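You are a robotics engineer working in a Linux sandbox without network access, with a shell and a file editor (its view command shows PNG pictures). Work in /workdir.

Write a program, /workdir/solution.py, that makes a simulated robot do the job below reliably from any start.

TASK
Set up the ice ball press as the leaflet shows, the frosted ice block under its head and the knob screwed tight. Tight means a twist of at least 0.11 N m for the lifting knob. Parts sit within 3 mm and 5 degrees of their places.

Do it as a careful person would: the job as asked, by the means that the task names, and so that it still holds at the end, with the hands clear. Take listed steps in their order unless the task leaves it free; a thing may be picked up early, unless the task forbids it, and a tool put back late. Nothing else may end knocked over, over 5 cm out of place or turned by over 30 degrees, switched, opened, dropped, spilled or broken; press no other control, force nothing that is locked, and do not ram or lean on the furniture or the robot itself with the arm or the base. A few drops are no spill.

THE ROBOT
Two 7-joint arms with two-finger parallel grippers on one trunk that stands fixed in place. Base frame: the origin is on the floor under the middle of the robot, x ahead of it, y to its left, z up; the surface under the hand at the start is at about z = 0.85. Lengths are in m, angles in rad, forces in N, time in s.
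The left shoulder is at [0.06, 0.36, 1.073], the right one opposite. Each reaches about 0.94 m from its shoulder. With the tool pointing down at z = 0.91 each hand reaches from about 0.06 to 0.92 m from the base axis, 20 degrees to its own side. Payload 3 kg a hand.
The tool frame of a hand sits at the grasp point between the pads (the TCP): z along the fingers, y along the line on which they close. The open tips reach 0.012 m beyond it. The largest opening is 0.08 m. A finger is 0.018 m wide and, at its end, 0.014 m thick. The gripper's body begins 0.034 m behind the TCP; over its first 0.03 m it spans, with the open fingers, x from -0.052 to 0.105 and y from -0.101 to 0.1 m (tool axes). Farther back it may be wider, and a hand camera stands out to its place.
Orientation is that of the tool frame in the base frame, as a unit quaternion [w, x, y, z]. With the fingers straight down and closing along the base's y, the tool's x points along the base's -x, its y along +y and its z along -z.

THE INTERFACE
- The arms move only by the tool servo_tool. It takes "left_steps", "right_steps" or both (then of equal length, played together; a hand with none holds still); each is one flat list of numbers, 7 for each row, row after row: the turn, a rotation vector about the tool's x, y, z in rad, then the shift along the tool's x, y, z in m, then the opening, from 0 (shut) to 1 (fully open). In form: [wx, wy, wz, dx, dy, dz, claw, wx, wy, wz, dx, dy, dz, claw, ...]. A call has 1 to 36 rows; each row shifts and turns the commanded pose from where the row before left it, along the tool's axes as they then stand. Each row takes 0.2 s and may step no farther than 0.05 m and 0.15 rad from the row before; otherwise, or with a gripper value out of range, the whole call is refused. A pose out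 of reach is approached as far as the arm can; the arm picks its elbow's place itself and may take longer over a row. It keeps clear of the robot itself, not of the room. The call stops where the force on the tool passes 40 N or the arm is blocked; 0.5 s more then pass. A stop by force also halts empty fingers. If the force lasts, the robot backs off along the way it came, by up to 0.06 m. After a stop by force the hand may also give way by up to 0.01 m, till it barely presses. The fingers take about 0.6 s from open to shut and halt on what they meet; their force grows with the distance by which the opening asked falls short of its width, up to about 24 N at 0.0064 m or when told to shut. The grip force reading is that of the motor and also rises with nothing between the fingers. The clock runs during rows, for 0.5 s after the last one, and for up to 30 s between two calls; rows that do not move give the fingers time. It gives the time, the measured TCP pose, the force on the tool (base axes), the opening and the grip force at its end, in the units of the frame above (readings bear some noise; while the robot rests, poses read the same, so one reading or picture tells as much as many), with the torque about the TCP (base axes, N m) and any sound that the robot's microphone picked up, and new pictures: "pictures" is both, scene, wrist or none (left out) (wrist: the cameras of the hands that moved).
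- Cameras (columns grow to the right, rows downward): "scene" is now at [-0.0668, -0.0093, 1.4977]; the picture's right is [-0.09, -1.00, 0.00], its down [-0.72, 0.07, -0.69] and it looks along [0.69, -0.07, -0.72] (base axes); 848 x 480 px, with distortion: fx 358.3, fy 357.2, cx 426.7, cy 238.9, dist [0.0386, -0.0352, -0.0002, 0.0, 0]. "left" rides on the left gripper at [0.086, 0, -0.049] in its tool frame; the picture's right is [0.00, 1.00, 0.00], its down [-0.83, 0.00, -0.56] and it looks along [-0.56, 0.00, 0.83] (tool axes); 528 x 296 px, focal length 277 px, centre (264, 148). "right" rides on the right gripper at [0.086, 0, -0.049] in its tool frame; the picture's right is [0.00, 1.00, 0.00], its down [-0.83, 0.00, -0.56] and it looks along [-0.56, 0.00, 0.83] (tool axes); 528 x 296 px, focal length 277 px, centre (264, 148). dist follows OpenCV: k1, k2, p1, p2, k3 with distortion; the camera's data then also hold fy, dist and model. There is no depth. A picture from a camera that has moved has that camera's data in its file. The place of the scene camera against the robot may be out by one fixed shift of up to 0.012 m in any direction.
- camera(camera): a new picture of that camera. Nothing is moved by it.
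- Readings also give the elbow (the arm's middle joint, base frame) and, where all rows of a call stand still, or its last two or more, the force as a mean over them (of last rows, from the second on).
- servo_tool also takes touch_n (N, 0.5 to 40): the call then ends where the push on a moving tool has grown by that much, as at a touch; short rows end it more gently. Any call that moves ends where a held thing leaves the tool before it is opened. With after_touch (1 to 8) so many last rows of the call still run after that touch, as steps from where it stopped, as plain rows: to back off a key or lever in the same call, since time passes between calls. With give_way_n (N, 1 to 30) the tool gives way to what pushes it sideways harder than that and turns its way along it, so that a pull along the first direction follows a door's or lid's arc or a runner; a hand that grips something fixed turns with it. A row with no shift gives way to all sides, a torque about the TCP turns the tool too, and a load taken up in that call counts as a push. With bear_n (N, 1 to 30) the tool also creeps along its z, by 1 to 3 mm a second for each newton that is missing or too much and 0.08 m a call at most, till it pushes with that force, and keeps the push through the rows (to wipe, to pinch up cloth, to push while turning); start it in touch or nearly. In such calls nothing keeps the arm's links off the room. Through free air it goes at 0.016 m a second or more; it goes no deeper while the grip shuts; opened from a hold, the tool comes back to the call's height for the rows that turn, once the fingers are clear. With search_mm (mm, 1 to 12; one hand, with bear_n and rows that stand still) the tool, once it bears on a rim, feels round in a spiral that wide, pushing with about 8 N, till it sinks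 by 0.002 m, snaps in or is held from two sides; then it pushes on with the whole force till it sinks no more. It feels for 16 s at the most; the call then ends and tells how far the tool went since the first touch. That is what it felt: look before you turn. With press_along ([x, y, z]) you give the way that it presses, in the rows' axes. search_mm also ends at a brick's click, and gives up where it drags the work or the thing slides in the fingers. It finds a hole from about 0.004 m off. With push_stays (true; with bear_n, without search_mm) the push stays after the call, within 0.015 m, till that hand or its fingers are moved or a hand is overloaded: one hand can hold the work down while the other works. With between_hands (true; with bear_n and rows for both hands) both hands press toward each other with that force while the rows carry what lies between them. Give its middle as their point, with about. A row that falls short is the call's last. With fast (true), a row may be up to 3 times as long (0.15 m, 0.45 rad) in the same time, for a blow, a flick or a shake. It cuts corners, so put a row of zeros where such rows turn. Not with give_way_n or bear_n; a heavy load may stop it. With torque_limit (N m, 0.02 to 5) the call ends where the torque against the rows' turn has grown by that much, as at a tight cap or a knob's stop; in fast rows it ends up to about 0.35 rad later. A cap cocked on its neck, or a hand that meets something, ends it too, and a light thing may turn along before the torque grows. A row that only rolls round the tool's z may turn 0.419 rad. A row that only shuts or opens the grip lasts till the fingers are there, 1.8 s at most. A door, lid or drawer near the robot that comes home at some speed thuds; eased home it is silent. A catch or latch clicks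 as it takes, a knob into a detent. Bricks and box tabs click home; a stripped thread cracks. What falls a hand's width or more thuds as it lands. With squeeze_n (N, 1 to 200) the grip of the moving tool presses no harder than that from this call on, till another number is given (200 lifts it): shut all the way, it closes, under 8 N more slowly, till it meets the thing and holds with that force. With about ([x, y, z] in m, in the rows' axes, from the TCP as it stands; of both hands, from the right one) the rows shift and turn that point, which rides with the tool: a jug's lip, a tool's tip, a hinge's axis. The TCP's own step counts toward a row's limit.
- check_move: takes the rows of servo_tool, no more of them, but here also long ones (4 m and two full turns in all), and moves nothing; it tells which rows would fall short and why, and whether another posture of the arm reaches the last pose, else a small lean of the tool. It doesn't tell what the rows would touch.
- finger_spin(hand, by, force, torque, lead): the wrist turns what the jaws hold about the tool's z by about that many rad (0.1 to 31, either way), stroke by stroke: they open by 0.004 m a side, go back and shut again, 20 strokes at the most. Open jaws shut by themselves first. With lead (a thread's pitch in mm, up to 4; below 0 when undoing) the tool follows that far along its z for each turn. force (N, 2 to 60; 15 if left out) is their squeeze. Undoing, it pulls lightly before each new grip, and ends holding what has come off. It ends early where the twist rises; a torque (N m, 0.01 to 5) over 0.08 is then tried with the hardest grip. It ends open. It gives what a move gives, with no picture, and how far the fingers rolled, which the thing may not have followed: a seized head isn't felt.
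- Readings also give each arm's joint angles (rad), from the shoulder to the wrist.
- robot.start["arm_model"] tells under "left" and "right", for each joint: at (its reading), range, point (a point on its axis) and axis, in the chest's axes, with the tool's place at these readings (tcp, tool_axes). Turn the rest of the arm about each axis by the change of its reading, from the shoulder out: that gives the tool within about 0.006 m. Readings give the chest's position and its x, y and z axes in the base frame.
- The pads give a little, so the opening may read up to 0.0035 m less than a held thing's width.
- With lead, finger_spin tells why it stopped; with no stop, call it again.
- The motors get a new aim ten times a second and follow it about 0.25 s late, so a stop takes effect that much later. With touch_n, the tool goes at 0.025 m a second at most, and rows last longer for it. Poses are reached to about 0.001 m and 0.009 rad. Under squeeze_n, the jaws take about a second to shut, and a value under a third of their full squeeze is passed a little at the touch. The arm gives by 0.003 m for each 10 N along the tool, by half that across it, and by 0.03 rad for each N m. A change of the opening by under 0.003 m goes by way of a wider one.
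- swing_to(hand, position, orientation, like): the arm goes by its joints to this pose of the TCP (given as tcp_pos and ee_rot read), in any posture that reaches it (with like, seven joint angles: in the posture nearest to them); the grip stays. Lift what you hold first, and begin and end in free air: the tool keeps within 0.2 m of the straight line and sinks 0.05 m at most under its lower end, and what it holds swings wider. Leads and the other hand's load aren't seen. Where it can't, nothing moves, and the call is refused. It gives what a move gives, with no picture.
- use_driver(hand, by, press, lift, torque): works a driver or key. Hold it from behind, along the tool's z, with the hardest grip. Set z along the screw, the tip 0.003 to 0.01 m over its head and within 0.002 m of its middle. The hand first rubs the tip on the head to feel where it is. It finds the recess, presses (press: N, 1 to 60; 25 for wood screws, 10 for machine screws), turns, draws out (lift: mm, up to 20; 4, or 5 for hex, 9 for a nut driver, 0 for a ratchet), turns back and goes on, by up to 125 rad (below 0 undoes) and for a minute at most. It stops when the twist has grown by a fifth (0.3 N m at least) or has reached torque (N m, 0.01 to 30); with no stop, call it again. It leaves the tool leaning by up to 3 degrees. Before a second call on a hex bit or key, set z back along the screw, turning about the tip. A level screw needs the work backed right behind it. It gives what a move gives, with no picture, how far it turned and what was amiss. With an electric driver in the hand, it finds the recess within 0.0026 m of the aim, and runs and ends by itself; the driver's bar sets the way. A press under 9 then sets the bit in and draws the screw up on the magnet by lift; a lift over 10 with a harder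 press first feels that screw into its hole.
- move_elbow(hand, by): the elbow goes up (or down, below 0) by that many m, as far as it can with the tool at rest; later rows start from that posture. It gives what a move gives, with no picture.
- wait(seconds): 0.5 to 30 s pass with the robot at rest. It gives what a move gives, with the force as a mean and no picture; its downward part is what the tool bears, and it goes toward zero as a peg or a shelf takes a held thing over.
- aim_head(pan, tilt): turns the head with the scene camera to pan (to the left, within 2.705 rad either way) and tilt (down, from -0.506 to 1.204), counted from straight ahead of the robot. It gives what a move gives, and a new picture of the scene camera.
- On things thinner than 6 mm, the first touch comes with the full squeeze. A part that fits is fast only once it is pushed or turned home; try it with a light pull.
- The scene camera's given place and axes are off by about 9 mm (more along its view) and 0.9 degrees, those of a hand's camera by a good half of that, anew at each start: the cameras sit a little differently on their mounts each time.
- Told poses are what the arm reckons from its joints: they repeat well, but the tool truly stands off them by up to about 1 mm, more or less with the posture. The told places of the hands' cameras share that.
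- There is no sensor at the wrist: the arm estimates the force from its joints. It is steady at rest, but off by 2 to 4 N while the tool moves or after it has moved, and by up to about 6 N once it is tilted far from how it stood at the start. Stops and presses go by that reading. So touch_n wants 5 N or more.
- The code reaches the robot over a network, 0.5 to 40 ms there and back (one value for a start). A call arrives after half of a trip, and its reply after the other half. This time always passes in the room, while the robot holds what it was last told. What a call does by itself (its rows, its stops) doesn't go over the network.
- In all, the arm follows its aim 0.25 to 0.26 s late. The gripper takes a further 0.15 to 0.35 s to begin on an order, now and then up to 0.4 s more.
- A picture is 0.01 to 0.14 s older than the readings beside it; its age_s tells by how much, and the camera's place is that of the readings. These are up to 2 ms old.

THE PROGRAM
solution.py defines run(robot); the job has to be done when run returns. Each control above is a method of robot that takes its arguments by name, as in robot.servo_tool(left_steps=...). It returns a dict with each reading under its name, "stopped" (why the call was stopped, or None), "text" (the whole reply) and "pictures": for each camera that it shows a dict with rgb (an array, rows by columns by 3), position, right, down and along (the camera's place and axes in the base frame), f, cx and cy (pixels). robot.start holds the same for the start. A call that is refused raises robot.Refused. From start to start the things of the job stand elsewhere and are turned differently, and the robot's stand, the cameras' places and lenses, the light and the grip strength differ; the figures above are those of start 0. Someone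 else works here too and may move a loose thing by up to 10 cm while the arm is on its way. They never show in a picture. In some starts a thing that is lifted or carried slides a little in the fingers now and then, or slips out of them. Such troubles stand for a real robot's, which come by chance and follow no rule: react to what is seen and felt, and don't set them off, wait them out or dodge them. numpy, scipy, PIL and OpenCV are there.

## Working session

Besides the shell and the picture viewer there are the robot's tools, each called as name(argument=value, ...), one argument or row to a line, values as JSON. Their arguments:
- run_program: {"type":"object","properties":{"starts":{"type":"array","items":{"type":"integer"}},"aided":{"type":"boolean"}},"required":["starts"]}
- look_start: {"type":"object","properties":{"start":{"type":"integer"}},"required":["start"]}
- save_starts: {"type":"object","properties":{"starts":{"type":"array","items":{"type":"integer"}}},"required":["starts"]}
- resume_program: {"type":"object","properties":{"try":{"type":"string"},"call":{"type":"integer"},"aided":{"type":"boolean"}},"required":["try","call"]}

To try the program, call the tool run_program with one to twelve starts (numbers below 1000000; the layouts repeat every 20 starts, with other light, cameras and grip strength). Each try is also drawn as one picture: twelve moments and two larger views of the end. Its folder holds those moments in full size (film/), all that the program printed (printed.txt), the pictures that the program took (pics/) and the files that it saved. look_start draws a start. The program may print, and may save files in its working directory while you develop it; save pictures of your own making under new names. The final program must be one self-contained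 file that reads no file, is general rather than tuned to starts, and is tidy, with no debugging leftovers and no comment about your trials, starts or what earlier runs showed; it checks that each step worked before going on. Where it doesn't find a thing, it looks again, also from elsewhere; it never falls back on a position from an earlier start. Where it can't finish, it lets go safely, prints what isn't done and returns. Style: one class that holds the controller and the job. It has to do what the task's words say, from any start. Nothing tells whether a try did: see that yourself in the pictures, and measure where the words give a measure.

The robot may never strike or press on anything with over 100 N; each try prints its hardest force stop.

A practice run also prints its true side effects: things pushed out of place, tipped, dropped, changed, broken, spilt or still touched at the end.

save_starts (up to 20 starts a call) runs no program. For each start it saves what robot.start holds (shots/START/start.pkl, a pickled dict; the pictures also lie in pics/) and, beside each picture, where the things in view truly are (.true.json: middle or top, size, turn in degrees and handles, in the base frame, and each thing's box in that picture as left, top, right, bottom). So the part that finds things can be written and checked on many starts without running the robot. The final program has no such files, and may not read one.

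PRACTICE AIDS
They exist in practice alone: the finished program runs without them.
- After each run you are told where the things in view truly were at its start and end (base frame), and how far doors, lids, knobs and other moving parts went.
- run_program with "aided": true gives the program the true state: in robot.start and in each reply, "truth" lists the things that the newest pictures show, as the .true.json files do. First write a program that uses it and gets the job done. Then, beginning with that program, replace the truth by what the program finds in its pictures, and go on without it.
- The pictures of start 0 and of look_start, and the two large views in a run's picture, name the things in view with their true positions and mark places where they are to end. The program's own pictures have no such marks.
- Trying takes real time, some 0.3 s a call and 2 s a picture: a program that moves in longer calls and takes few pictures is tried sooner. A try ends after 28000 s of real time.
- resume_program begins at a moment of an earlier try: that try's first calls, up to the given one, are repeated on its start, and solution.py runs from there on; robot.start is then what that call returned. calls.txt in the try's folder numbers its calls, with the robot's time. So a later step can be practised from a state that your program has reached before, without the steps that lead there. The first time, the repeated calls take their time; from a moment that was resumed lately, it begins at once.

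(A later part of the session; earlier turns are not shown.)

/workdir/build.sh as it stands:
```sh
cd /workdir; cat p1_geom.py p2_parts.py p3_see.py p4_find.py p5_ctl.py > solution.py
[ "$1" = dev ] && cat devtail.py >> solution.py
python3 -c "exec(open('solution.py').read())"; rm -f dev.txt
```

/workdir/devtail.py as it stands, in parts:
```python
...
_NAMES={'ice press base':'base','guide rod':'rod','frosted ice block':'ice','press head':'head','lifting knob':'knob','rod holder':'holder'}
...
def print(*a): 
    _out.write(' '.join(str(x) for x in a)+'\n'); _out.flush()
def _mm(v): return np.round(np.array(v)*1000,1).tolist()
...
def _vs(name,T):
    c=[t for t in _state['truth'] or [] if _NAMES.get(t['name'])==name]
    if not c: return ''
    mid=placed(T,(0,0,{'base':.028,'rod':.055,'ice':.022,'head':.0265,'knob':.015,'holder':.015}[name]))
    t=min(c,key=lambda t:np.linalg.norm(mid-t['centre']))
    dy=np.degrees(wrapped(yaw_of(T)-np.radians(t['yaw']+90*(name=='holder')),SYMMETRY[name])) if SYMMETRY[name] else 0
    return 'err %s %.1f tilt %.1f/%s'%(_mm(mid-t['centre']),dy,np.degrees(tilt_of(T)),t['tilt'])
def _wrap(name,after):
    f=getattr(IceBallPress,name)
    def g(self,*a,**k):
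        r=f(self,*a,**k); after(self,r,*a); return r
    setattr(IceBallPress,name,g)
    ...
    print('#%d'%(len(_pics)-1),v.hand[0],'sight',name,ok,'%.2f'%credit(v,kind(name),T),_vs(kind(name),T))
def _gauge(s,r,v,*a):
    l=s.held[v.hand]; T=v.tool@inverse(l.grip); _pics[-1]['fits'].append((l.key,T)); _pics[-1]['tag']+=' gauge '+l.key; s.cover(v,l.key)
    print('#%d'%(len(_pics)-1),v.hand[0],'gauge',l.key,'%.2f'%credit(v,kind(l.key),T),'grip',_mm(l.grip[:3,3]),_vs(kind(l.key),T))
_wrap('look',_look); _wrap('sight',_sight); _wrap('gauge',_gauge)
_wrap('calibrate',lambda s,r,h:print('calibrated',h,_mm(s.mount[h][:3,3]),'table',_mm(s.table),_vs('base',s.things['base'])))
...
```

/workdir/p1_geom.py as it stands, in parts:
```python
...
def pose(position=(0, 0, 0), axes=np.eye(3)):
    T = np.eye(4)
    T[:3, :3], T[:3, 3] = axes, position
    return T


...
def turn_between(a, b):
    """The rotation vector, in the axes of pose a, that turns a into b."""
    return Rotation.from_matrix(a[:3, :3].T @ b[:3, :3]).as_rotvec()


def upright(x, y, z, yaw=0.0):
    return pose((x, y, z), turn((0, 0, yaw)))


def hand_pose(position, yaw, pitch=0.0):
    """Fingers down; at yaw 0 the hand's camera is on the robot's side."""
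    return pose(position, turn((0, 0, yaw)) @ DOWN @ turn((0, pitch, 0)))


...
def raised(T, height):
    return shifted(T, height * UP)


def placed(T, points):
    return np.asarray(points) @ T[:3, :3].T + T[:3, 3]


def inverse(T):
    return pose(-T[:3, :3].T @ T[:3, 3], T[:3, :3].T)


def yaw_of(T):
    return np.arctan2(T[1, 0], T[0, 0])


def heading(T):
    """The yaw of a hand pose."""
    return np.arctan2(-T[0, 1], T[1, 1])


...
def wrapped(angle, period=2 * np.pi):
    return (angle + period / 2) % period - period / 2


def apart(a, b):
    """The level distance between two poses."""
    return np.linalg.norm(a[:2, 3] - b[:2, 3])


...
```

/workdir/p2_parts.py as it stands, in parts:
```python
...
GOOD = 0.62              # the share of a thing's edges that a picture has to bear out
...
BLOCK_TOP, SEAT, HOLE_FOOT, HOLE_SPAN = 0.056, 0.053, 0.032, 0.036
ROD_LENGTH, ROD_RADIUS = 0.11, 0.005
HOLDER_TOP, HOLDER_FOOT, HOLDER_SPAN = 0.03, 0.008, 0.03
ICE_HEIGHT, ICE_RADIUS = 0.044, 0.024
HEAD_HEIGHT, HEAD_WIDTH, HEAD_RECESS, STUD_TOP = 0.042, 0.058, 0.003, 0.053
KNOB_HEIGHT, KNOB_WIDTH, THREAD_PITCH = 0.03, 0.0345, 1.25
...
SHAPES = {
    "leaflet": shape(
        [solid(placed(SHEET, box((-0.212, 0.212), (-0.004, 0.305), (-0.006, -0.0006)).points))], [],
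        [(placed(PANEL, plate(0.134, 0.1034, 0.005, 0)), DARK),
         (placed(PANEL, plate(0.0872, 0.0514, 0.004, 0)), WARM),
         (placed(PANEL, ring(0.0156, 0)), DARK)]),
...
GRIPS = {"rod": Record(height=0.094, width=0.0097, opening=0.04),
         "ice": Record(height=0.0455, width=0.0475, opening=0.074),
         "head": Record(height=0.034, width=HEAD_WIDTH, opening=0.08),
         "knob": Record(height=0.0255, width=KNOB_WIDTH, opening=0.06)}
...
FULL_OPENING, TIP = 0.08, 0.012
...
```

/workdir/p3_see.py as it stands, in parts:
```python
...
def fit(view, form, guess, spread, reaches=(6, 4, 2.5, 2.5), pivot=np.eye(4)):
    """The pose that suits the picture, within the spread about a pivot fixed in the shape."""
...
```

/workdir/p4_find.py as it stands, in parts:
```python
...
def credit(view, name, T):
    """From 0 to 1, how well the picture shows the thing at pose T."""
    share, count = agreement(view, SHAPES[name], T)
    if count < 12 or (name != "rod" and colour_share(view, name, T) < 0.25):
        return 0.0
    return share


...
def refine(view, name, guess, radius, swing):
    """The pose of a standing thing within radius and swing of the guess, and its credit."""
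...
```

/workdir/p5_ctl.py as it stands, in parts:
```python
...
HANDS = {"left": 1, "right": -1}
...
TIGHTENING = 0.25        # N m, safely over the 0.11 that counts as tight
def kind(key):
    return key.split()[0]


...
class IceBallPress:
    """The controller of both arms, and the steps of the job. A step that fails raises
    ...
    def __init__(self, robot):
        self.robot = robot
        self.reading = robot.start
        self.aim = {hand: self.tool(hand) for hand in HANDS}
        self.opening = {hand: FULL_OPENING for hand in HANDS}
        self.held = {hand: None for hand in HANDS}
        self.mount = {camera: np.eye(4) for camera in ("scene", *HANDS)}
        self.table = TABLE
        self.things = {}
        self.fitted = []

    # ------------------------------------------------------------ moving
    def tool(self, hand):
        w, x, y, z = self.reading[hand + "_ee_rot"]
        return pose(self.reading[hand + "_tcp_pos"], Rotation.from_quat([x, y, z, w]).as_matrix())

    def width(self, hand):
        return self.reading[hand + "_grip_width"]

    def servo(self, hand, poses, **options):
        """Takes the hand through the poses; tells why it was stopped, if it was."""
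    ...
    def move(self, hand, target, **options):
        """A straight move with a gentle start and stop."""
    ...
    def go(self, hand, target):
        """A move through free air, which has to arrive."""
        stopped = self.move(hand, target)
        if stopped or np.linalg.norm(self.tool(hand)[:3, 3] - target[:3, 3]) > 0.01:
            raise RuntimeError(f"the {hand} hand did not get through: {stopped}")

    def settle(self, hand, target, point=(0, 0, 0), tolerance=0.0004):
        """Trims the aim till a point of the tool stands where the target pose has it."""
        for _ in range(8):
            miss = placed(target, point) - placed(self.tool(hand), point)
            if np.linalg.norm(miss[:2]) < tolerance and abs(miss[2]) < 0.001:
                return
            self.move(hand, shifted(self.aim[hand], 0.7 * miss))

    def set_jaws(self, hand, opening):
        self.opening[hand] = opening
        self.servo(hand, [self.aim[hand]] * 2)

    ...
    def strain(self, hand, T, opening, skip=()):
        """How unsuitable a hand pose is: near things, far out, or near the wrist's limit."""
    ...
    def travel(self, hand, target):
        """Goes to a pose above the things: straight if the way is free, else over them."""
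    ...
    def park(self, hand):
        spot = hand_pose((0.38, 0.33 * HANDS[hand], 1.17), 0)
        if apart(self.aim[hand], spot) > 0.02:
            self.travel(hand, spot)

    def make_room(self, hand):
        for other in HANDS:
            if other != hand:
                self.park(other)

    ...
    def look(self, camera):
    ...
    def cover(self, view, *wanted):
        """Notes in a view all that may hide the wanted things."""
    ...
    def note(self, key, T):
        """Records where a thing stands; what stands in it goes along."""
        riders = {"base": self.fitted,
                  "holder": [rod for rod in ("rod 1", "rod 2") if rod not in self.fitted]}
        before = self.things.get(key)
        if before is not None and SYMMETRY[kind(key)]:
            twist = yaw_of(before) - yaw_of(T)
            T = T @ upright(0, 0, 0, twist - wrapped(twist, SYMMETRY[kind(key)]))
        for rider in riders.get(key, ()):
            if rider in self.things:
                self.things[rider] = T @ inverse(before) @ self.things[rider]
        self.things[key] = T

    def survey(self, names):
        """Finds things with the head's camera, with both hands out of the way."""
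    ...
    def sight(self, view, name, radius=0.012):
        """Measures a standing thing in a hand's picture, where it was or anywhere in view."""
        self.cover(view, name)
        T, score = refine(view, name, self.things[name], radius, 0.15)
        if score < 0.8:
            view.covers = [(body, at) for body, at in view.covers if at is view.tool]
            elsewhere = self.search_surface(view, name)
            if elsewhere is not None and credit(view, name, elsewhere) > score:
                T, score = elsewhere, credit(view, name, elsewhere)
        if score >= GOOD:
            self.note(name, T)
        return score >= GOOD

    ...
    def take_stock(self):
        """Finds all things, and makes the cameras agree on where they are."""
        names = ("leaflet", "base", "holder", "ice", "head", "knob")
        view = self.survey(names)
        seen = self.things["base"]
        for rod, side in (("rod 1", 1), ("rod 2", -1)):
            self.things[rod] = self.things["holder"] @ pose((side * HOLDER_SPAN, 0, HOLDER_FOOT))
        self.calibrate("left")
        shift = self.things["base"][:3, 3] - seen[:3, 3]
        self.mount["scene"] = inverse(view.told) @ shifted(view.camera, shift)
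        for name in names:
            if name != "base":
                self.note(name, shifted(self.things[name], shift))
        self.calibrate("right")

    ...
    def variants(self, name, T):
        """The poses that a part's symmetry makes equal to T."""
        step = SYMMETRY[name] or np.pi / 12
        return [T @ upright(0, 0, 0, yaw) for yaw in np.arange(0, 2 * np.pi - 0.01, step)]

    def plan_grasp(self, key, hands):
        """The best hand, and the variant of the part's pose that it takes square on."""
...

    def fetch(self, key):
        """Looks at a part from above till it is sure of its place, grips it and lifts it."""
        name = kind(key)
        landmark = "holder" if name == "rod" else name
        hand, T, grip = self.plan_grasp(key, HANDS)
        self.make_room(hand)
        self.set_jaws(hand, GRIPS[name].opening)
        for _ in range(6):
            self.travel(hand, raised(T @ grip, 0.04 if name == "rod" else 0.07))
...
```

View /workdir/v/a.png

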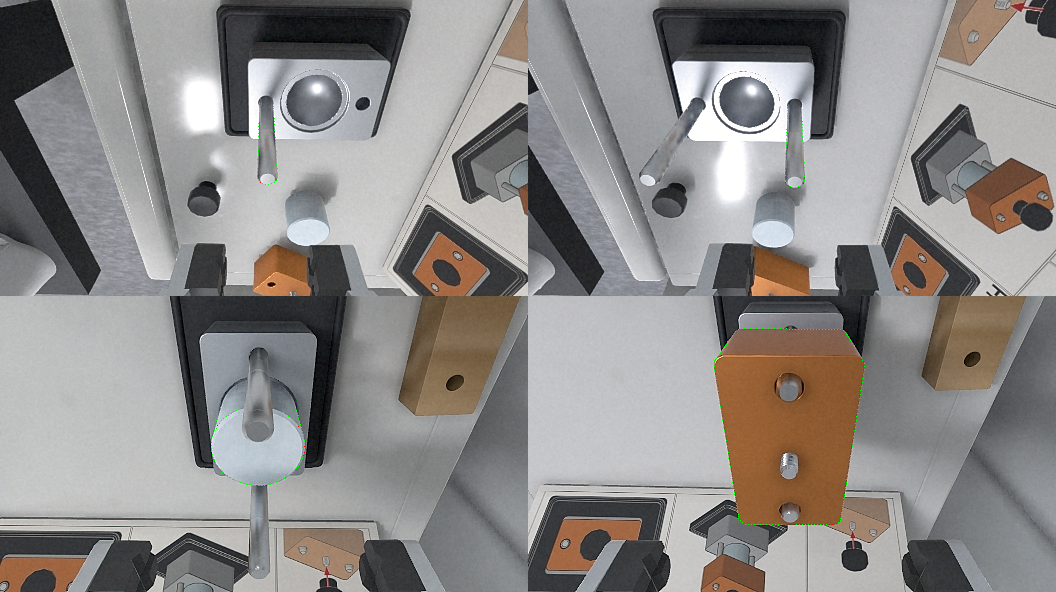

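```bash
cd /workdir && python3 - <<'E'
s=open('p5_ctl.py').read()
i=s.index('    def fetch(self, key):')
new='''    def reach_for(self, key):
        """Looks at a part from above till it is sure of its place, and goes down round it."""
        name = kind(key)
        landmark = self.seated.get(key, name)
        hand, T, grip = self.plan_grasp(key, HANDS)
        self.make_room(hand)
        self.set_jaws(hand, GRIPS[name].opening)
        for _ in range(6):
            self.travel(hand, raised(T @ grip, 0.04 if name == "rod" else 0.07))
            if not self.sight(self.look(hand), landmark):
                self.survey([landmark])
            before = T @ grip
            hand, T, grip = self.plan_grasp(key, [hand])
            if apart(before, T @ grip) < 0.004 and abs(wrapped(heading(before) - heading(T @ grip))) < 0.3:
                break
        else:
            raise RuntimeError(f"cannot get a steady sight of the {key}")
        if self.move(hand, T @ grip, touch_n=7):
            raise RuntimeError(f"the hand met something on its way to the {key}")
        self.settle(hand, T @ grip, tolerance=0.0007)
        view = self.cover(self.look(hand), key)
        seen = fit(view, SHAPES[name], T, (0.002, 0.002, 0.0005, 0, 0, 0.02))
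        if credit(view, name, seen) < 0.5 or apart(seen, T) > 0.004:
            raise RuntimeError(f"the {key} is no longer between the fingers")
        return hand, T, grip

    def fetch(self, key):
        """Grips a part and lifts it."""
        name = kind(key)
        hand, T, grip = self.reach_for(key)
        self.set_jaws(hand, 0.0)
        if abs(self.width(hand) - GRIPS[name].width) > 0.003:
            raise RuntimeError(f"the fingers missed the {key}")
        grip[::2, 3] = placed(inverse(T), self.tool(hand)[:3, 3])[::2]
        self.held[hand] = Record(key=key, grip=grip, home=T)
        self.seated.pop(key, None)
        del self.things[key]
        self.go(hand, raised(self.aim[hand], 0.04 if name == "rod" else 0.02))
        self.gauge(self.look(hand))
        return hand

    def gauge(self, view):
        """Measures how the part sits in the fingers; tells whether it has slid."""
        load = self.held[view.hand]
        name = kind(load.key)
        self.cover(view, load.key)
        before = view.tool @ inverse(load.grip)
        spread = (0.001, 0.0003, 0.003, 0.002, 0.01, 0) if name == "rod" else (0.003, 0.0005, 0.003, 0.003, 0.03, 0.005)
        T = fit(view, SHAPES[name], before, spread, (16, 8, 5, 3, 2.5), load.grip)
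        foot = np.linalg.norm(T[:3, 3] - before[:3, 3])
        slid = credit(view, name, T) > 0.5 and (foot > 0.0012 or np.linalg.norm(turn_between(before, T)) > 0.025)
        if slid:
            load.grip = inverse(T) @ view.tool
        return slid

    def seat_of(self, key):
        """Where a part belongs, and how far above that it first meets the press."""
        base = self.things["base"]
        head = SEAT + ICE_HEIGHT - HEAD_RECESS
        if key == "ice":
            return base @ pose((0, 0, SEAT)), BLOCK_TOP - SEAT
        if key == "head":
            return base @ pose((0, 0, head)), HOLE_FOOT + ROD_LENGTH - head
        if key == "knob":
            return self.things["head"] @ pose((0, 0, HEAD_HEIGHT)), STUD_TOP - HEAD_HEIGHT
        side = 1 if key == "rod 1" else -1
        return base @ pose((side * HOLE_SPAN, 0, HOLE_FOOT)), BLOCK_TOP - HOLE_FOOT

    def insert(self, hand):
        """Carries the held part over its place and lowers it by touch till it sits."""
        load = self.held[hand]
        key, name = load.key, kind(load.key)
        seat, entry = self.seat_of(key)
        yaws = (0, np.pi) if name in ("ice", "head") else (np.pi / 2, -np.pi / 2)
        yaw = min(yaws, key=lambda yaw: self.strain(
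            hand, seat @ upright(0, 0, entry + 0.1, yaw) @ load.grip, self.width(hand)))

        def over(height):
            return self.seat_of(key)[0] @ upright(0, 0, height, yaw) @ load.grip

        self.travel(hand, over(0.105 if name == "ice" else entry + 0.02))
        view = self.look(hand)
        self.gauge(view)
        if not self.sight(view, "head" if name == "knob" else "base"):
            raise RuntimeError("cannot make out the press")
        rest = 0.0085 if name == "knob" else 0.0
        for attempt in range(4):
            self.go(hand, over(entry + 0.003))
            self.settle(hand, over(entry + 0.003), inverse(load.grip)[:3, 3])
            self.move(hand, raised(self.aim[hand], -entry - 0.008), touch_n=6)
            height = (self.tool(hand) @ inverse(load.grip))[2, 3] - self.seat_of(key)[0][2, 3]
            print(key, "height", round(height * 1000, 1))
            if height > rest + 0.0015 and attempt > 0:
                self.servo(hand, [self.aim[hand]] * 2, bear_n=10, search_mm=4)
                self.aim[hand] = self.tool(hand)
                self.move(hand, raised(self.aim[hand], -entry - 0.008), touch_n=6)
                height = (self.tool(hand) @ inverse(load.grip))[2, 3] - self.seat_of(key)[0][2, 3]
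                print(key, "searched", round(height * 1000, 1))
            if height < rest + 0.0015:
                return
            self.gauge(self.look(hand))
        raise RuntimeError(f"the {key} does not go in")

    def let_go(self, hand):
        """Opens the fingers, notes where the part stays, and draws the hand up from it."""
        load, self.held[hand] = self.held[hand], None
        if load:
            self.things[load.key] = self.tool(hand) @ inverse(load.grip)
        self.set_jaws(hand, min(self.width(hand) + 0.02, FULL_OPENING))
        self.go(hand, raised(self.aim[hand], 0.07))

    def screw_down(self, hand):
        """Turns the knob that rests on its stud till the twist says that it is tight."""
        self.held[hand] = None
        self.things["knob"] = self.seat_of("knob")[0]
        for _ in range(4):
            self.reading = self.robot.finger_spin(hand=hand, by=25, lead=THREAD_PITCH, torque=TIGHTENING)
            self.aim[hand] = self.tool(hand)
            print(self.reading["stopped"], self.reading["fingers rolled"])
            if self.reading["stopped"]:
                return
        raise RuntimeError("the knob does not get tight")

    def confirm(self, view, key):
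        """Checks in a picture that a part sits in its place."""
        name = kind(key)
        seat = self.seat_of(key)[0]
        spread = (0.001, 0.001, 0.003, 0.01, 0.01, 0.1 if name in ("head", "knob") else 0)
        self.cover(view, key)
        T = fit(view, SHAPES[name], seat, spread)
        print(key, "confirm", round(credit(view, name, T), 2), np.round((inverse(seat) @ T)[:3, 3] * 1000, 1), np.round(np.degrees(turn_between(seat, T)), 1))
        if credit(view, name, T) < GOOD or np.linalg.norm(T[:3, 3] - seat[:3, 3]) > 0.004:
            raise RuntimeError(f"the {key} is not in its place")
        self.things[key] = T if name == "head" else seat
        self.seated[key] = "base"

    def fit_part(self, key):
        hand = self.fetch(key)
        self.insert(hand)
        if key == "knob":
            self.screw_down(hand)
        self.let_go(hand)
        self.confirm(self.look(hand), key)

    def square_head(self):
        """Tightening drags the head round in its play; closing the jaws on it sets it straight."""
        seat = self.seat_of("head")[0]
        grip = hand_pose((0, 0, HEAD_HEIGHT + 0.003), 0)
        hand, T = min(((hand, T) for hand in HANDS for T in self.variants("head", seat)),
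                      key=lambda option: self.strain(option[0], option[1] @ grip, FULL_OPENING, self.seated))
        self.make_room(hand)
        self.set_jaws(hand, FULL_OPENING)
        for _ in range(3):
            self.travel(hand, raised(T @ grip, 0.09))
            view = self.look(hand)
            self.sight(view, "base")
            self.confirm(view, "head")
            seat = self.seat_of("head")[0]
            twist = wrapped(yaw_of(self.things["head"]) - yaw_of(seat), np.pi)
            if abs(twist) < 0.035 and apart(self.things["head"], seat) < 0.0015:
                return
            T = min(self.variants("head", seat), key=lambda option: np.linalg.norm(option - T))
            if self.move(hand, T @ grip, touch_n=7):
                raise RuntimeError("the hand met something on its way to the head")
            self.settle(hand, T @ grip)
            self.set_jaws(hand, 0.0)
            self.let_go(hand)

    def recover(self, key):
        """Frees the hands after a failed step, and finds the part again."""
        for hand in HANDS:
            load = self.held[hand]
            if load:
                self.travel(hand, raised(load.home @ load.grip, 0.03))
                self.move(hand, raised(self.aim[hand], -0.04), touch_n=6)
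            if self.aim[hand][2, 3] < 1.1:
                self.let_go(hand)
        if key not in self.seated:
            self.survey([kind(key)])

    def run(self):
        self.take_stock()
        for key in ("rod 1", "rod 2", "ice", "head", "knob"):
            for _ in range(4):
                try:
                    self.fit_part(key)
                    break
                except RuntimeError as trouble:
                    print(trouble)
                    self.recover(key)
            else:
                return
        self.square_head()
        for hand in HANDS:
            self.park(hand)


def run(robot):
    IceBallPress(robot).run()
'''
s=s[:i]+new
s=s.replace('''        self.fitted = []
''','''        self.seated = {}
''')
s=s.replace('''        riders = {"base": self.fitted,
                  "holder": [rod for rod in ("rod 1", "rod 2") if rod not in self.fitted]}
''','')
s=s.replace('''        for rider in riders.get(key, ()):
            if rider in self.things:
''','''        for rider, support in self.seated.items():
            if support == key:
''')
s=s.replace('''            self.things[rod] = self.things["holder"] @ pose((side * HOLDER_SPAN, 0, HOLDER_FOOT))
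''','''            self.things[rod] = self.things["holder"] @ pose((side * HOLDER_SPAN, 0, HOLDER_FOOT))
            self.seated[rod] = "holder"
''')
s=s.replace('''        T, score = refine(view, name, self.things[name], radius, 0.15)
''','''        T, score = refine(view, name, self.things[name], radius, 0.15)
''')
open('p5_ctl.py','w').write(s)
d=open('devtail.py').read()
d=d.replace('''def _gauge(s,r,v,*a):''','''def _intool(name,v):
    c=[t for t in _state['truth'] or [] if _NAMES.get(t['name'])==name]
    if not c: return ''
    t=min(c,key=lambda t:np.linalg.norm(v.tool[:3,3]-t['centre']))
    return 'true in tool %s tilt %s'%(_mm(placed(inverse(v.tool),t['centre'])),t['tilt'])
def _gauge(s,r,v,*a):''')
d=d.replace("""'grip',_mm(l.grip[:3,3]),_vs(kind(l.key),T))""","""'SLID' if r else '',_vs(kind(l.key),T),_intool(kind(l.key),v))""")
d=d.replace('''_wrap('look',_look);''','''def _rec(s,key,_f=IceBallPress.recover):
    s.look('scene'); print('RECOVER',key,[(t['centre'],t['tilt']) for t in _state['truth'] or [] if _NAMES.get(t['name'])==kind(key)]); _f(s,key)
IceBallPress.recover=_rec
_wrap('look',_look);''')
open('devtail.py','w').write(d)
E
sh build.sh dev
```

```text
(no output)
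```

run_program(
  starts=[0,1,2,3,4,5],
  aided=true,
)

```text
start 0: the program ran to its end; ended at 312 s after 190 calls; force stops 0; side effects: none; picture: runs/012_start0/film.png
truly, at the start (base frame, m): ice press base middle [0.567, -0.059, 0.878], turned -78.0 degrees; guide rod middle [0.563, 0.139, 0.913], turned -77.0 degrees; guide rod middle [0.621, 0.152, 0.913], turned -77.0 degrees; frosted ice block middle [0.447, 0.078, 0.872], turned -124.0 degrees; press head middle [0.629, -0.23, 0.876], turned -89.0 degrees; lifting knob middle [0.495, -0.196, 0.865], turned 86.0 degrees; rod holder middle [0.592, 0.145, 0.865], turned -77.0 degrees; mug middle [0.448, -0.5, 0.957], turned -120.0 degrees; kettle lid middle [0.709, -0.565, 1.125], turned to -0.0 degrees (shut 0.0, open 82.0); leaflet middle [0.792, -0.068, 0.983], turned -86.0 degrees; kettle middle [0.708, -0.593, 1.024], turned -90.0 degrees; kettle base middle [0.708, -0.562, 0.921], turned -90.0 degrees; kettle switch middle [0.611, -0.617, 0.948], turned to 0.0 degrees (shut 0.0, open 14.0)
truly, at the end (base frame, m): ice press base middle [0.567, -0.059, 0.878], turned -78.0 degrees; guide rod middle [0.574, -0.094, 0.937], turned -48.0 degrees; guide rod middle [0.58, 0.065, 0.855], turned -138.0 degrees; frosted ice block middle [0.447, 0.078, 0.872], turned -124.0 degrees; press head middle [0.629, -0.23, 0.876], turned -89.0 degrees; lifting knob middle [0.495, -0.196, 0.865], turned 86.0 degrees; mug middle [0.448, -0.5, 0.957], turned -120.0 degrees; rod holder middle [0.592, 0.146, 0.865], turned -77.0 degrees; kettle switch middle [0.611, -0.617, 0.948], turned to 0.0 degrees (shut 0.0, open 14.0)
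truly, parts that move: kettle lid turns from 0 (shut) to 82 (open) degrees: -0 at the start, -0 to -0 on the way, -0 at the end; kettle switch turns from 0 (shut) to 14 (open) degrees: 0 at the start, 0 to 0 on the way, 0 at the end

start 1: the program ran to its end; ended at 477 s after 212 calls; force stops 0; side effects: none; picture: runs/012_start1/film.png
truly, at the start (base frame, m): ice press base middle [0.602, 0.11, 0.878], turned 1.0 degrees; guide rod middle [0.527, 0.243, 0.913], turned -87.0 degrees; guide rod middle [0.587, 0.247, 0.913], turned -87.0 degrees; frosted ice block middle [0.62, -0.052, 0.872], turned 125.0 degrees; press head middle [0.616, -0.181, 0.876], turned -31.0 degrees; lifting knob middle [0.503, -0.03, 0.865], turned 33.0 degrees; mug middle [0.498, -0.4, 0.957], turned -120.0 degrees; rod holder middle [0.557, 0.245, 0.865], turned -87.0 degrees; kettle lid middle [0.759, -0.465, 1.125], turned to -0.0 degrees (shut 0.0, open 82.0); kettle switch middle [0.661, -0.517, 0.948], turned to 0.0 degrees (shut 0.0, open 14.0); kettle middle [0.758, -0.493, 1.024], turned -90.0 degrees; kettle base middle [0.758, -0.462, 0.921], turned -90.0 degrees
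truly, at the end (base frame, m): ice press base middle [0.602, 0.11, 0.878], turned 1.0 degrees; guide rod middle [0.565, 0.11, 0.937], turned -168.0 degrees; frosted ice block middle [0.601, 0.109, 0.925], turned 112.0 degrees; press head middle [0.601, 0.11, 0.97], turned -1.0 degrees; lifting knob middle [0.601, 0.11, 1.001], turned 102.0 degrees; mug middle [0.498, -0.4, 0.957], turned -120.0 degrees; rod holder middle [0.557, 0.245, 0.865], turned -87.0 degrees; kettle switch middle [0.661, -0.517, 0.948], turned to 0.0 degrees (shut 0.0, open 14.0); kettle lid middle [0.759, -0.465, 1.125], turned to -0.0 degrees (shut 0.0, open 82.0); kettle middle [0.758, -0.493, 1.024], turned -90.0 degrees; mug middle [0.538, -0.7, 0.957], turned -70.0 degrees
truly, parts that move: kettle lid turns from 0 (shut) to 82 (open) degrees: -0 at the start, -0 to -0 on the way, -0 at the end; kettle switch turns from 0 (shut) to 14 (open) degrees: 0 at the start, 0 to 0 on the way, 0 at the end; under counter fridge door turns from 0 (shut) to 112 (open) degrees: 0 at the start, 0 to 0 on the way, 0 at the end

start 2: the program ran to its end; ended at 72 s after 52 calls; force stops 0; side effects: none; picture: runs/012_start2/film.png
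truly, at the start (base frame, m): ice press base middle [0.571, 0.09, 0.878], turned 29.0 degrees; guide rod middle [0.54, 0.243, 0.913], turned -99.0 degrees; guide rod middle [0.6, 0.233, 0.913], turned -99.0 degrees; frosted ice block middle [0.416, 0.144, 0.872], turned -65.0 degrees; press head middle [0.575, -0.081, 0.876], turned -103.0 degrees; lifting knob middle [0.46, -0.118, 0.865], turned -74.0 degrees; rod holder middle [0.57, 0.238, 0.865], turned -99.0 degrees; kettle lid middle [0.709, -0.465, 1.125], turned to -0.0 degrees (shut 0.0, open 82.0); leaflet middle [0.792, -0.012, 0.983], turned -90.0 degrees; kettle middle [0.708, -0.493, 1.024], turned -90.0 degrees; mug middle [0.448, -0.4, 0.957], turned -120.0 degrees; kettle base middle [0.708, -0.462, 0.921], turned -90.0 degrees; kettle switch middle [0.612, -0.517, 0.948], turned to 0.0 degrees (shut 0.0, open 14.0)
truly, at the end (base frame, m): ice press base middle [0.571, 0.09, 0.878], turned 29.0 degrees; guide rod middle [0.54, 0.243, 0.913], turned -99.0 degrees; guide rod middle [0.6, 0.233, 0.913], turned -104.0 degrees; frosted ice block middle [0.416, 0.144, 0.872], turned -65.0 degrees; press head middle [0.575, -0.081, 0.876], turned -103.0 degrees; lifting knob middle [0.46, -0.118, 0.865], turned -74.0 degrees; mug middle [0.448, -0.4, 0.957], turned -120.0 degrees; rod holder middle [0.57, 0.238, 0.865], turned -99.0 degrees; kettle switch middle [0.612, -0.517, 0.948], turned to 0.0 degrees (shut 0.0, open 14.0); kettle middle [0.708, -0.493, 1.024], turned -90.0 degrees; mug middle [0.488, -0.7, 0.957], turned -70.0 degrees; kettle base middle [0.708, -0.462, 0.921], turned -90.0 degrees
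truly, parts that move: kettle lid turns from 0 (shut) to 82 (open) degrees: -0 at the start, -0 to -0 on the way, -0 at the end; kettle switch turns from 0 (shut) to 14 (open) degrees: 0 at the start, 0 to 0 on the way, 0 at the end
EXC  in self.variants(name, self.things[key])]
                                                                        ~~~~~~~~~~~^^^^^
KeyError: 'rod 1'

start 3: the program ran to its end; ended at 277 s after 182 calls; force stops 0; side effects: none; picture: runs/012_start3/film.png
truly, at the start (base frame, m): ice press base middle [0.51, 0.069, 0.878], turned -121.0 degrees; guide rod middle [0.422, 0.272, 0.913], turned -87.0 degrees; guide rod middle [0.482, 0.275, 0.913], turned -87.0 degrees; frosted ice block middle [0.491, -0.116, 0.872], turned 16.0 degrees; press head middle [0.343, 0.023, 0.876], turned 61.0 degrees; lifting knob middle [0.547, 0.236, 0.865], turned -102.0 degrees; leaflet middle [0.731, 0.049, 0.983], turned -86.0 degrees; rod holder middle [0.452, 0.273, 0.865], turned -87.0 degrees; kettle lid middle [0.659, -0.415, 1.125], turned to -0.0 degrees (shut 0.0, open 82.0); mug middle [0.398, -0.35, 0.957], turned -120.0 degrees; kettle middle [0.658, -0.443, 1.024], turned -90.0 degrees; kettle base middle [0.658, -0.412, 0.921], turned -90.0 degrees
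truly, at the end (base frame, m): ice press base middle [0.51, 0.069, 0.878], turned -121.0 degrees; guide rod middle [0.491, 0.038, 0.937], turned -106.0 degrees; guide rod middle [0.542, 0.269, 0.873], turned -108.0 degrees; frosted ice block middle [0.491, -0.116, 0.872], turned 16.0 degrees; press head middle [0.343, 0.023, 0.876], turned 61.0 degrees; lifting knob middle [0.547, 0.236, 0.865], turned -102.0 degrees; mug middle [0.398, -0.35, 0.957], turned -120.0 degrees; kettle lid middle [0.659, -0.415, 1.125], turned to -0.0 degrees (shut 0.0, open 82.0); kettle switch middle [0.562, -0.467, 0.948], turned to 0.0 degrees (shut 0.0, open 14.0); rod holder middle [0.452, 0.273, 0.865], turned -87.0 degrees; kettle middle [0.658, -0.443, 1.024], turned -90.0 degrees; mug middle [0.438, -0.65, 0.957], turned -70.0 degrees; kettle base middle [0.658, -0.412, 0.921], turned -90.0 degrees
truly, parts that move: kettle lid turns from 0 (shut) to 82 (open) degrees: -0 at the start, -0 to -0 on the way, -0 at the end; kettle switch turns from 0 (shut) to 14 (open) degrees: 0 at the start, 0 to 0 on the way, 0 at the end

start 4: the program ran to its end; ended at 400 s after 197 calls; force stops 0; side effects: none; picture: runs/012_start4/film.png
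truly, at the start (base frame, m): ice press base middle [0.55, -0.07, 0.878], turned -90.0 degrees; guide rod middle [0.53, 0.137, 0.913], turned -72.0 degrees; guide rod middle [0.587, 0.155, 0.913], turned -72.0 degrees; frosted ice block middle [0.538, 0.046, 0.872], turned -92.0 degrees; press head middle [0.421, -0.09, 0.876], turned 27.0 degrees; lifting knob middle [0.456, 0.072, 0.865], turned 15.0 degrees; rod holder middle [0.559, 0.146, 0.865], turned -72.0 degrees; mug middle [0.448, -0.5, 0.957], turned -120.0 degrees; kettle lid middle [0.709, -0.565, 1.125], turned to -0.0 degrees (shut 0.0, open 82.0); leaflet middle [0.799, -0.07, 0.983], turned -90.0 degrees; kettle middle [0.708, -0.593, 1.024], turned -90.0 degrees; kettle switch middle [0.612, -0.617, 0.948], turned to 0.0 degrees (shut 0.0, open 14.0); kettle base middle [0.708, -0.562, 0.921], turned -90.0 degrees
truly, at the end (base frame, m): ice press base middle [0.55, -0.07, 0.878], turned -90.0 degrees; guide rod middle [0.549, -0.106, 0.937], turned -57.0 degrees; guide rod middle [0.55, -0.034, 0.937], turned -57.0 degrees; frosted ice block middle [0.55, -0.069, 0.925], turned -106.0 degrees; press head middle [0.549, -0.069, 0.97], turned 88.0 degrees; lifting knob middle [0.549, -0.069, 1.001], turned 11.0 degrees; mug middle [0.448, -0.5, 0.957], turned -120.0 degrees; rod holder middle [0.558, 0.146, 0.865], turned -72.0 degrees; kettle switch middle [0.612, -0.617, 0.948], turned to 0.0 degrees (shut 0.0, open 14.0)
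truly, parts that move: kettle lid turns from 0 (shut) to 82 (open) degrees: -0 at the start, -0 to -0 on the way, -0 at the end; kettle switch turns from 0 (shut) to 14 (open) degrees: 0 at the start, 0 to 0 on the way, 0 at the end; under counter fridge door turns from 0 (shut) to 112 (open) degrees: 0 at the start, 0 to 0 on the way, 0 at the end

start 5: the program ran to its end; ended at 262 s after 162 calls; force stops 0; side effects: none; picture: runs/012_start5/film.png
truly, at the start (base frame, m): ice press base middle [0.464, 0.013, 0.878], turned 90.0 degrees; guide rod middle [0.482, 0.162, 0.913], turned -59.0 degrees; guide rod middle [0.533, 0.193, 0.913], turned -59.0 degrees; frosted ice block middle [0.606, -0.077, 0.872], turned -178.0 degrees; press head middle [0.559, -0.199, 0.876], turned -122.0 degrees; lifting knob middle [0.45, -0.196, 0.865], turned 138.0 degrees; kettle lid middle [0.709, -0.515, 1.125], turned to -0.0 degrees (shut 0.0, open 82.0); rod holder middle [0.507, 0.177, 0.865], turned -59.0 degrees; mug middle [0.448, -0.45, 0.957], turned -120.0 degrees; leaflet middle [0.778, 0.016, 0.983], turned -83.0 degrees; kettle middle [0.708, -0.543, 1.024], turned -90.0 degrees; kettle switch middle [0.611, -0.567, 0.948], turned to 0.0 degrees (shut 0.0, open 14.0); kettle base middle [0.708, -0.512, 0.921], turned -90.0 degrees
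truly, at the end (base frame, m): ice press base middle [0.464, 0.013, 0.878], turned 90.0 degrees; guide rod middle [0.525, 0.108, 0.855], turned 106.0 degrees; guide rod middle [0.533, 0.193, 0.913], turned -59.0 degrees; frosted ice block middle [0.606, -0.077, 0.872], turned -178.0 degrees; press head middle [0.559, -0.199, 0.876], turned -122.0 degrees; lifting knob middle [0.45, -0.196, 0.865], turned 138.0 degrees; mug middle [0.448, -0.45, 0.957], turned -120.0 degrees; rod holder middle [0.507, 0.177, 0.865], turned -59.0 degrees; kettle lid middle [0.709, -0.515, 1.125], turned to -0.0 degrees (shut 0.0, open 82.0); kettle switch middle [0.611, -0.567, 0.948], turned to 0.0 degrees (shut 0.0, open 14.0); kettle middle [0.708, -0.543, 1.024], turned -90.0 degrees
truly, parts that move: kettle lid turns from 0 (shut) to 82 (open) degrees: -0 at the start, -0 to -0 on the way, -0 at the end; kettle switch turns from 0 (shut) to 14 (open) degrees: 0 at the start, 0 to 0 on the way, 0 at the end
```

```bash
cd /workdir && cat > brief.sh <<'E'
# brief.sh RUN : dev logs without routine lines
for d in runs/$1_*; do echo "== $d"; grep -v -E "sight base True (0\.[89]|1\.0)|^calibrated|the tool touched|^ +(File|self|return|raise|~|\^)|^[~^]" $d/dev.txt | cut -c1-${2:-170}; done
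E
sh brief.sh 012 | head -150
```

```text
== runs/012_start0
#11 l sight holder True 1.00 err [0.2, -0.2, 0.3] -0.1 tilt 0.0/0
#13 l gauge rod 1 0.89 SLID err [-2.0, -0.4, -11.8] 0.0 tilt 1.3/0 true in tool [0.7, 0.9, 39.3] tilt 0
#14 l gauge rod 1 0.69 SLID err [-0.1, -0.7, -11.6] 0.0 tilt 0.8/2 true in tool [-0.3, 0.6, 40.1] tilt 2
rod 1 height -5.7
rod 1 confirm 0.92 [ 0.   0.3 -1.1] [-0.1 -0.   0. ]
#16 l sight holder True 1.00 err [-0.1, 0.1, 1.2] 0.0 tilt 0.0/0
#18 l gauge rod 2 0.77 SLID err [0.2, -0.5, -0.5] 0.0 tilt 0.4/0 true in tool [-0.3, 0.5, 40.2] tilt 0
#19 l gauge rod 2 0.93 SLID err [1.0, -0.2, -3.2] 0.0 tilt 0.2/0 true in tool [-1.1, 0.5, 40.3] tilt 0
rod 2 height 20.8
#20 l gauge rod 2 0.92  err [1.5, -0.2, -2.9] 0.0 tilt 0.2/1 true in tool [-0.6, 0.6, 40.6] tilt 1
rod 2 height 20.7
  [92 servo_tool t=125.5] ['the left tool went since the first touch: [-0.0001, 0.0002, -0.0028]']
rod 2 searched 17.4
#21 l gauge rod 2 0.96  err [1.4, 0.0, -5.9] 0.0 tilt 0.3/2 true in tool [-0.7, 0.4, 37.6] tilt 2
rod 2 height 17.7
  [99 servo_tool t=147.6] ['the left tool went since the first touch: [-0.0005, 0.0005, -0.0029]']
rod 2 searched 14.8
#22 l gauge rod 2 0.83  err [2.5, 0.8, -9.2] 0.0 tilt 0.2/2 true in tool [0.5, -0.1, 34.3] tilt 2
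rod 2 height 14.6
  [108 servo_tool t=171.3] ['the left tool went since the first touch: [0.0012, -0.0002, -0.003]']
rod 2 searched 11.5
#23 l gauge rod 2 0.89  err [3.5, 0.3, -12.4] 0.0 tilt 0.4/4 true in tool [1.5, 0.5, 31.1] tilt 4
the rod 2 does not go in
RECOVER rod 2 [([0.574, -0.094, 0.937], 0), ([0.557, -0.024, 0.961], 4)]
#26 l sight rod False 0.36 err [123.6, 21.8, -31.2] 0.0 tilt 0.0/0
the rod 2 is no longer between the fingers
RECOVER rod 2 [([0.574, -0.094, 0.937], 0), ([0.58, 0.065, 0.855], 90)]
#33 l sight rod False 0.00 err [-0.2, -4.0, -31.2] 0.0 tilt 0.0/0
the rod 2 is no longer between the fingers
RECOVER rod 2 [([0.574, -0.094, 0.937], 0), ([0.58, 0.065, 0.855], 90)]
#38 l sight rod False 0.00 err [-262.9, -269.7, -31.2] 0.0 tilt 0.0/0
the rod 2 is no longer between the fingers
RECOVER rod 2 [([0.574, -0.094, 0.937], 0), ([0.58, 0.065, 0.855], 90)]
== runs/012_start1
#11 l sight holder True 1.00 err [-0.4, 0.3, 0.4] 0.5 tilt 0.0/0
#13 l gauge rod 1 0.81 SLID err [-2.4, 0.2, -12.2] 0.0 tilt 0.9/0 true in tool [-0.4, 0.1, 38.9] tilt 0
#14 l gauge rod 1 0.84 SLID err [0.0, 0.3, -17.9] 0.0 tilt 0.7/1 true in tool [-0.6, -0.1, 39.1] tilt 1
rod 1 height -5.6
rod 1 confirm 0.96 [-0.3 -0.  -1.4] [ 0.1 -0.2 -0. ]
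#16 l sight holder True 1.00 err [-1.0, 0.3, 1.2] 0.5 tilt 0.0/0
#18 l gauge rod 2 0.87 SLID err [1.0, -0.2, -0.6] 0.0 tilt 0.5/0 true in tool [0.2, 0.3, 40.1] tilt 0
#19 l gauge rod 2 0.96 SLID err [0.0, -1.3, -2.2] 0.0 tilt 0.3/1 true in tool [-0.6, 0.3, 40.3] tilt 1
rod 2 height 21.7
#20 l gauge rod 2 0.95  err [0.3, -1.1, -2.7] 0.0 tilt 0.1/1 true in tool [-0.8, 0.1, 39.8] tilt 1
rod 2 height 21.7
  [90 servo_tool t=122.2] ['the left tool went since the first touch: [0.0032, 0.0, -0.0245]', 'stopped in row 2 (left hand): it sank and bears again, or is held from two
rod 2 searched -2.8
rod 2 confirm 0.92 [-0.   0.1 -0.8] [ 0.  -0.2 -0. ]
#22 r sight ice True 0.99 err [-0.2, -0.6, -0.9] 0.0 tilt 0.0/0
#24 r gauge ice 0.98  err [-0.1, -0.2, -1.5] 0.0 tilt 0.2/0 true in tool [0.4, 0.2, 22.7] tilt 0
#25 r gauge ice 0.98  err [-0.1, -0.2, -1.5] 0.0 tilt 0.2/0 true in tool [0.4, 0.2, 22.7] tilt 0
ice height -0.0
ice confirm 0.93 [0.8 0.2 0.2] [0.  0.2 0. ]
#27 r sight head True 0.98 err [-0.6, -0.4, -0.6] -0.5 tilt 0.2/0
#29 r gauge head 0.69  err [-0.8, 0.4, -1.0] -0.3 tilt 0.3/0 true in tool [-0.9, 0.1, 5.8] tilt 0
#30 r gauge head 0.69  err [-0.3, -0.2, -1.3] 0.0 tilt 0.5/1 true in tool [-0.3, 0.2, 5.5] tilt 1
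head height -0.1
head confirm 0.99 [-0.1 -0.1 -0.1] [ 0.1  0.1 -0.3]
#32 r sight knob True 0.96 err [-1.8, -0.4, 0.2] -14.7 tilt 0.0/0
#34 r gauge knob 0.85  err [-2.2, -1.2, 0.6] -13.5 tilt 0.2/0 true in tool [-2.7, 0.5, 10.8] tilt 0
#35 r gauge knob 1.00 SLID err [0.0, -2.8, 0.9] -14.2 tilt 1.0/1 true in tool [-1.9, 0.1, 10.5] tilt 1
#35 r sight head True 1.00 err [-0.5, -0.3, -0.5] -0.1 tilt 0.3/0
knob height 12.9
#36 r gauge knob 1.00  err [-0.7, -2.9, 0.9] -14.2 tilt 0.1/1 true in tool [-1.9, -0.6, 10.5] tilt 1
knob height 12.8
  [180 servo_tool t=248.9] ['the right tool went since the first touch: [-0.0016, -0.0058, -0.0032]']
knob searched 9.6
None 18.326
None 15.708
  [184 finger_spin t=427.1] ['stopped: the twist at the wrist rose to the torque asked for']
the twist at the wrist rose to the torque asked for 3.77
knob confirm 0.89 [1.4 0.9 0.3] [-0.3  0.1 -4. ]
head confirm 0.98 [ 1.  -0.1  0.4] [-0.1  0.  -2.7]
head confirm 0.99 [ 0.9 -0.2  0.3] [ 0.   0.1 -2.6]
head confirm 1.0 [ 1.  -0.3  0.2] [-0.1  0.1 -2.6]
== runs/012_start2
#6 r sight base True 0.64 err [-2.9, -6.9, -2.0] -0.1 tilt 0.0/0
#11 l sight holder True 1.00 err [-0.3, -0.5, 1.2] -0.2 tilt 0.0/0
the rod 1 slipped out of the fingers
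RECOVER rod 1 [([0.54, 0.243, 0.913], 0), ([0.6, 0.233, 0.913], 0)]
    hand = self.fetch(key)
    hand, T, grip = self.reach_for(key)
    hand, T, grip = self.plan_grasp(key, HANDS)
    options = [(hand, T) for hand in hands for T in self.variants(name, self.things[key])]
KeyError: 'rod 1'

== runs/012_start3
#11 l sight holder True 1.00 err [0.6, -0.2, 0.4] 0.3 tilt 0.0/0
#13 l gauge rod 1 0.93  err [0.5, -0.0, 0.2] 0.0 tilt 0.0/0 true in tool [0.7, -0.0, 38.9] tilt 0
#14 l gauge rod 1 0.84 SLID err [1.1, -0.7, -0.6] 0.0 tilt 0.1/0 true in tool [0.7, -0.1, 39.2] tilt 0
rod 1 height -1.2
rod 1 confirm 0.82 [-0.2 -0.  -1.4] [ 0.1  0.  -0. ]
#16 l sight holder True 1.00 err [0.4, -0.3, 0.6] 0.4 tilt 0.0/0
#18 l gauge rod 2 0.83  err [0.0, 0.3, 0.5] 0.0 tilt 0.3/0 true in tool [0.1, -0.3, 40.1] tilt 0
#19 l gauge rod 2 0.91 SLID err [1.8, -1.1, -1.3] 0.0 tilt 0.7/0 true in tool [0.4, -0.0, 40.6] tilt 0
rod 2 height 19.7
#20 l gauge rod 2 0.84 SLID err [2.3, -1.8, -1.1] 0.0 tilt 0.6/0 true in tool [-0.4, 0.2, 40.6] tilt 0
rod 2 height 21.8
  [91 servo_tool t=125.3] ['the left tool went since the first touch: [0.0001, 0.0001, -0.0015]']
rod 2 searched 20.0
#21 l gauge rod 2 0.79  err [4.0, -2.1, -3.2] 0.0 tilt 0.2/2 true in tool [1.2, -0.4, 38.5] tilt 2
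rod 2 height 20.1
  [102 servo_tool t=150.2] ['the left tool went since the first touch: [0.001, -0.0003, -0.0016]']
rod 2 searched 18.4
#22 l gauge rod 2 0.71  err [4.7, -2.6, -4.9] 0.0 tilt 0.2/4 true in tool [2.1, -0.3, 36.9] tilt 4
rod 2 height 18.3
  [110 servo_tool t=173.4] ['the left tool went since the first touch: [0.0005, -0.0001, -0.0016]']
rod 2 searched 16.8
#23 l gauge rod 2 0.99 SLID err [3.9, -2.4, -6.6] 0.0 tilt 0.3/5 true in tool [2.5, -0.5, 35.3] tilt 5
the rod 2 does not go in
RECOVER rod 2 [([0.491, 0.038, 0.937], 0), ([0.523, 0.103, 0.961], 5)]
#26 l sight rod False 0.27 err [120.4, 6.0, -31.9] 0.0 tilt 0.0/0
the rod 2 is no longer between the fingers
RECOVER rod 2 [([0.491, 0.038, 0.937], 0), ([0.542, 0.269, 0.873], 110)]
#31 l sight rod False 0.00 err [-85.0, -322.6, -31.9] 0.0 tilt 0.0/0
the rod 2 is no longer between the fingers
RECOVER rod 2 [([0.491, 0.038, 0.937], 0), ([0.542, 0.269, 0.873], 110)]
#36 l sight rod False 0.00 err [-85.2, -322.1, -31.9] 0.0 tilt 0.0/0
the rod 2 is no longer between the fingers
RECOVER rod 2 [([0.491, 0.038, 0.937], 0), ([0.542, 0.269, 0.873], 110)]
== runs/012_start4
#11 l sight holder True 0.99 err [-0.4, 0.3, 0.1] -0.2 tilt 0.0/0
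#12 l sight holder True 1.00 err [-0.3, 0.3, 0.4] -0.2 tilt 0.0/0
#14 l gauge rod 1 0.99  err [0.3, -0.1, 0.8] 0.0 tilt 0.2/0 true in tool [0.5, 0.1, 39.7] tilt 0
#15 l gauge rod 1 0.85  err [0.2, 0.2, -0.0] 0.0 tilt 0.1/0 true in tool [0.4, -0.2, 38.9] tilt 0
rod 1 height 0.5
rod 1 confirm 0.86 [ 0.   0.1 -1. ] [-0.  -0.1  0. ]
#17 l sight holder True 1.00 err [0.7, 0.2, 0.6] -0.2 tilt 0.0/0
#19 l gauge rod 2 0.86 SLID err [1.1, 0.2, -1.6] 0.0 tilt 0.3/0 true in tool [-0.0, -0.5, 39.7] tilt 0
#20 l gauge rod 2 0.94 SLID err [2.7, 1.0, -3.4] 0.0 tilt 0.4/0 true in tool [0.5, -0.8, 40.1] tilt 0
rod 2 height 20.3
#21 l gauge rod 2 0.85  err [2.0, -0.2, -3.9] 0.0 tilt 0.2/1 true in tool [-0.2, 0.3, 39.6] tilt 1
rod 2 height -3.3
rod 2 confirm 0.96 [-0.7  0.2 -1. ] [-0.   0.4 -0. ]
#23 l sight ice True 0.98 err [0.2, 0.8, 0.1] 0.0 tilt 0.0/0
#25 l gauge ice 0.87 SLID err [0.2, -0.5, -0.4] 0.0 tilt 3.3/0 true in tool [0.5, -0.0, 23.3] tilt 0
#26 l gauge ice 0.86  err [0.5, 0.1, 0.2] 0.0 tilt 0.4/4 true in tool [-0.1, -0.5, 24.0] tilt 4
ice height 0.7
ice confirm 0.79 [-1.5 -0.2  1.2] [-0.1  0.1  0. ]
#28 r sight head True 0.96 err [0.1, 0.5, 0.1] 0.1 tilt 0.7/0
#29 r sight head True 0.98 err [0.2, 0.5, -0.1] 0.0 tilt 0.8/0
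#31 r gauge head 0.85  err [0.5, 0.4, -0.7] -0.0 tilt 0.8/0 true in tool [0.5, -0.2, 6.7] tilt 0
#32 r gauge head 0.83  err [-0.1, 0.9, -0.1] -0.2 tilt 0.1/1 true in tool [0.8, -0.1, 7.3] tilt 1
head height 0.4
head confirm 0.99 [0.1 0.9 0.1] [ 0.1 -0.   0.2]
#34 l sight knob True 1.00 err [-0.8, 0.2, 0.4] 14.9 tilt 0.0/0
#35 l sight knob True 0.97 err [-0.9, 0.2, 0.6] -12.7 tilt 0.0/0
#37 l gauge knob 0.83  err [-0.7, -0.1, 0.3] -13.0 tilt 0.1/0 true in tool [-0.9, 0.0, 10.9] tilt 0
#38 l gauge knob 0.74  err [-0.4, 1.0, 0.4] -12.3 tilt 0.3/0 true in tool [-0.5, -1.0, 11.0] tilt 0
```

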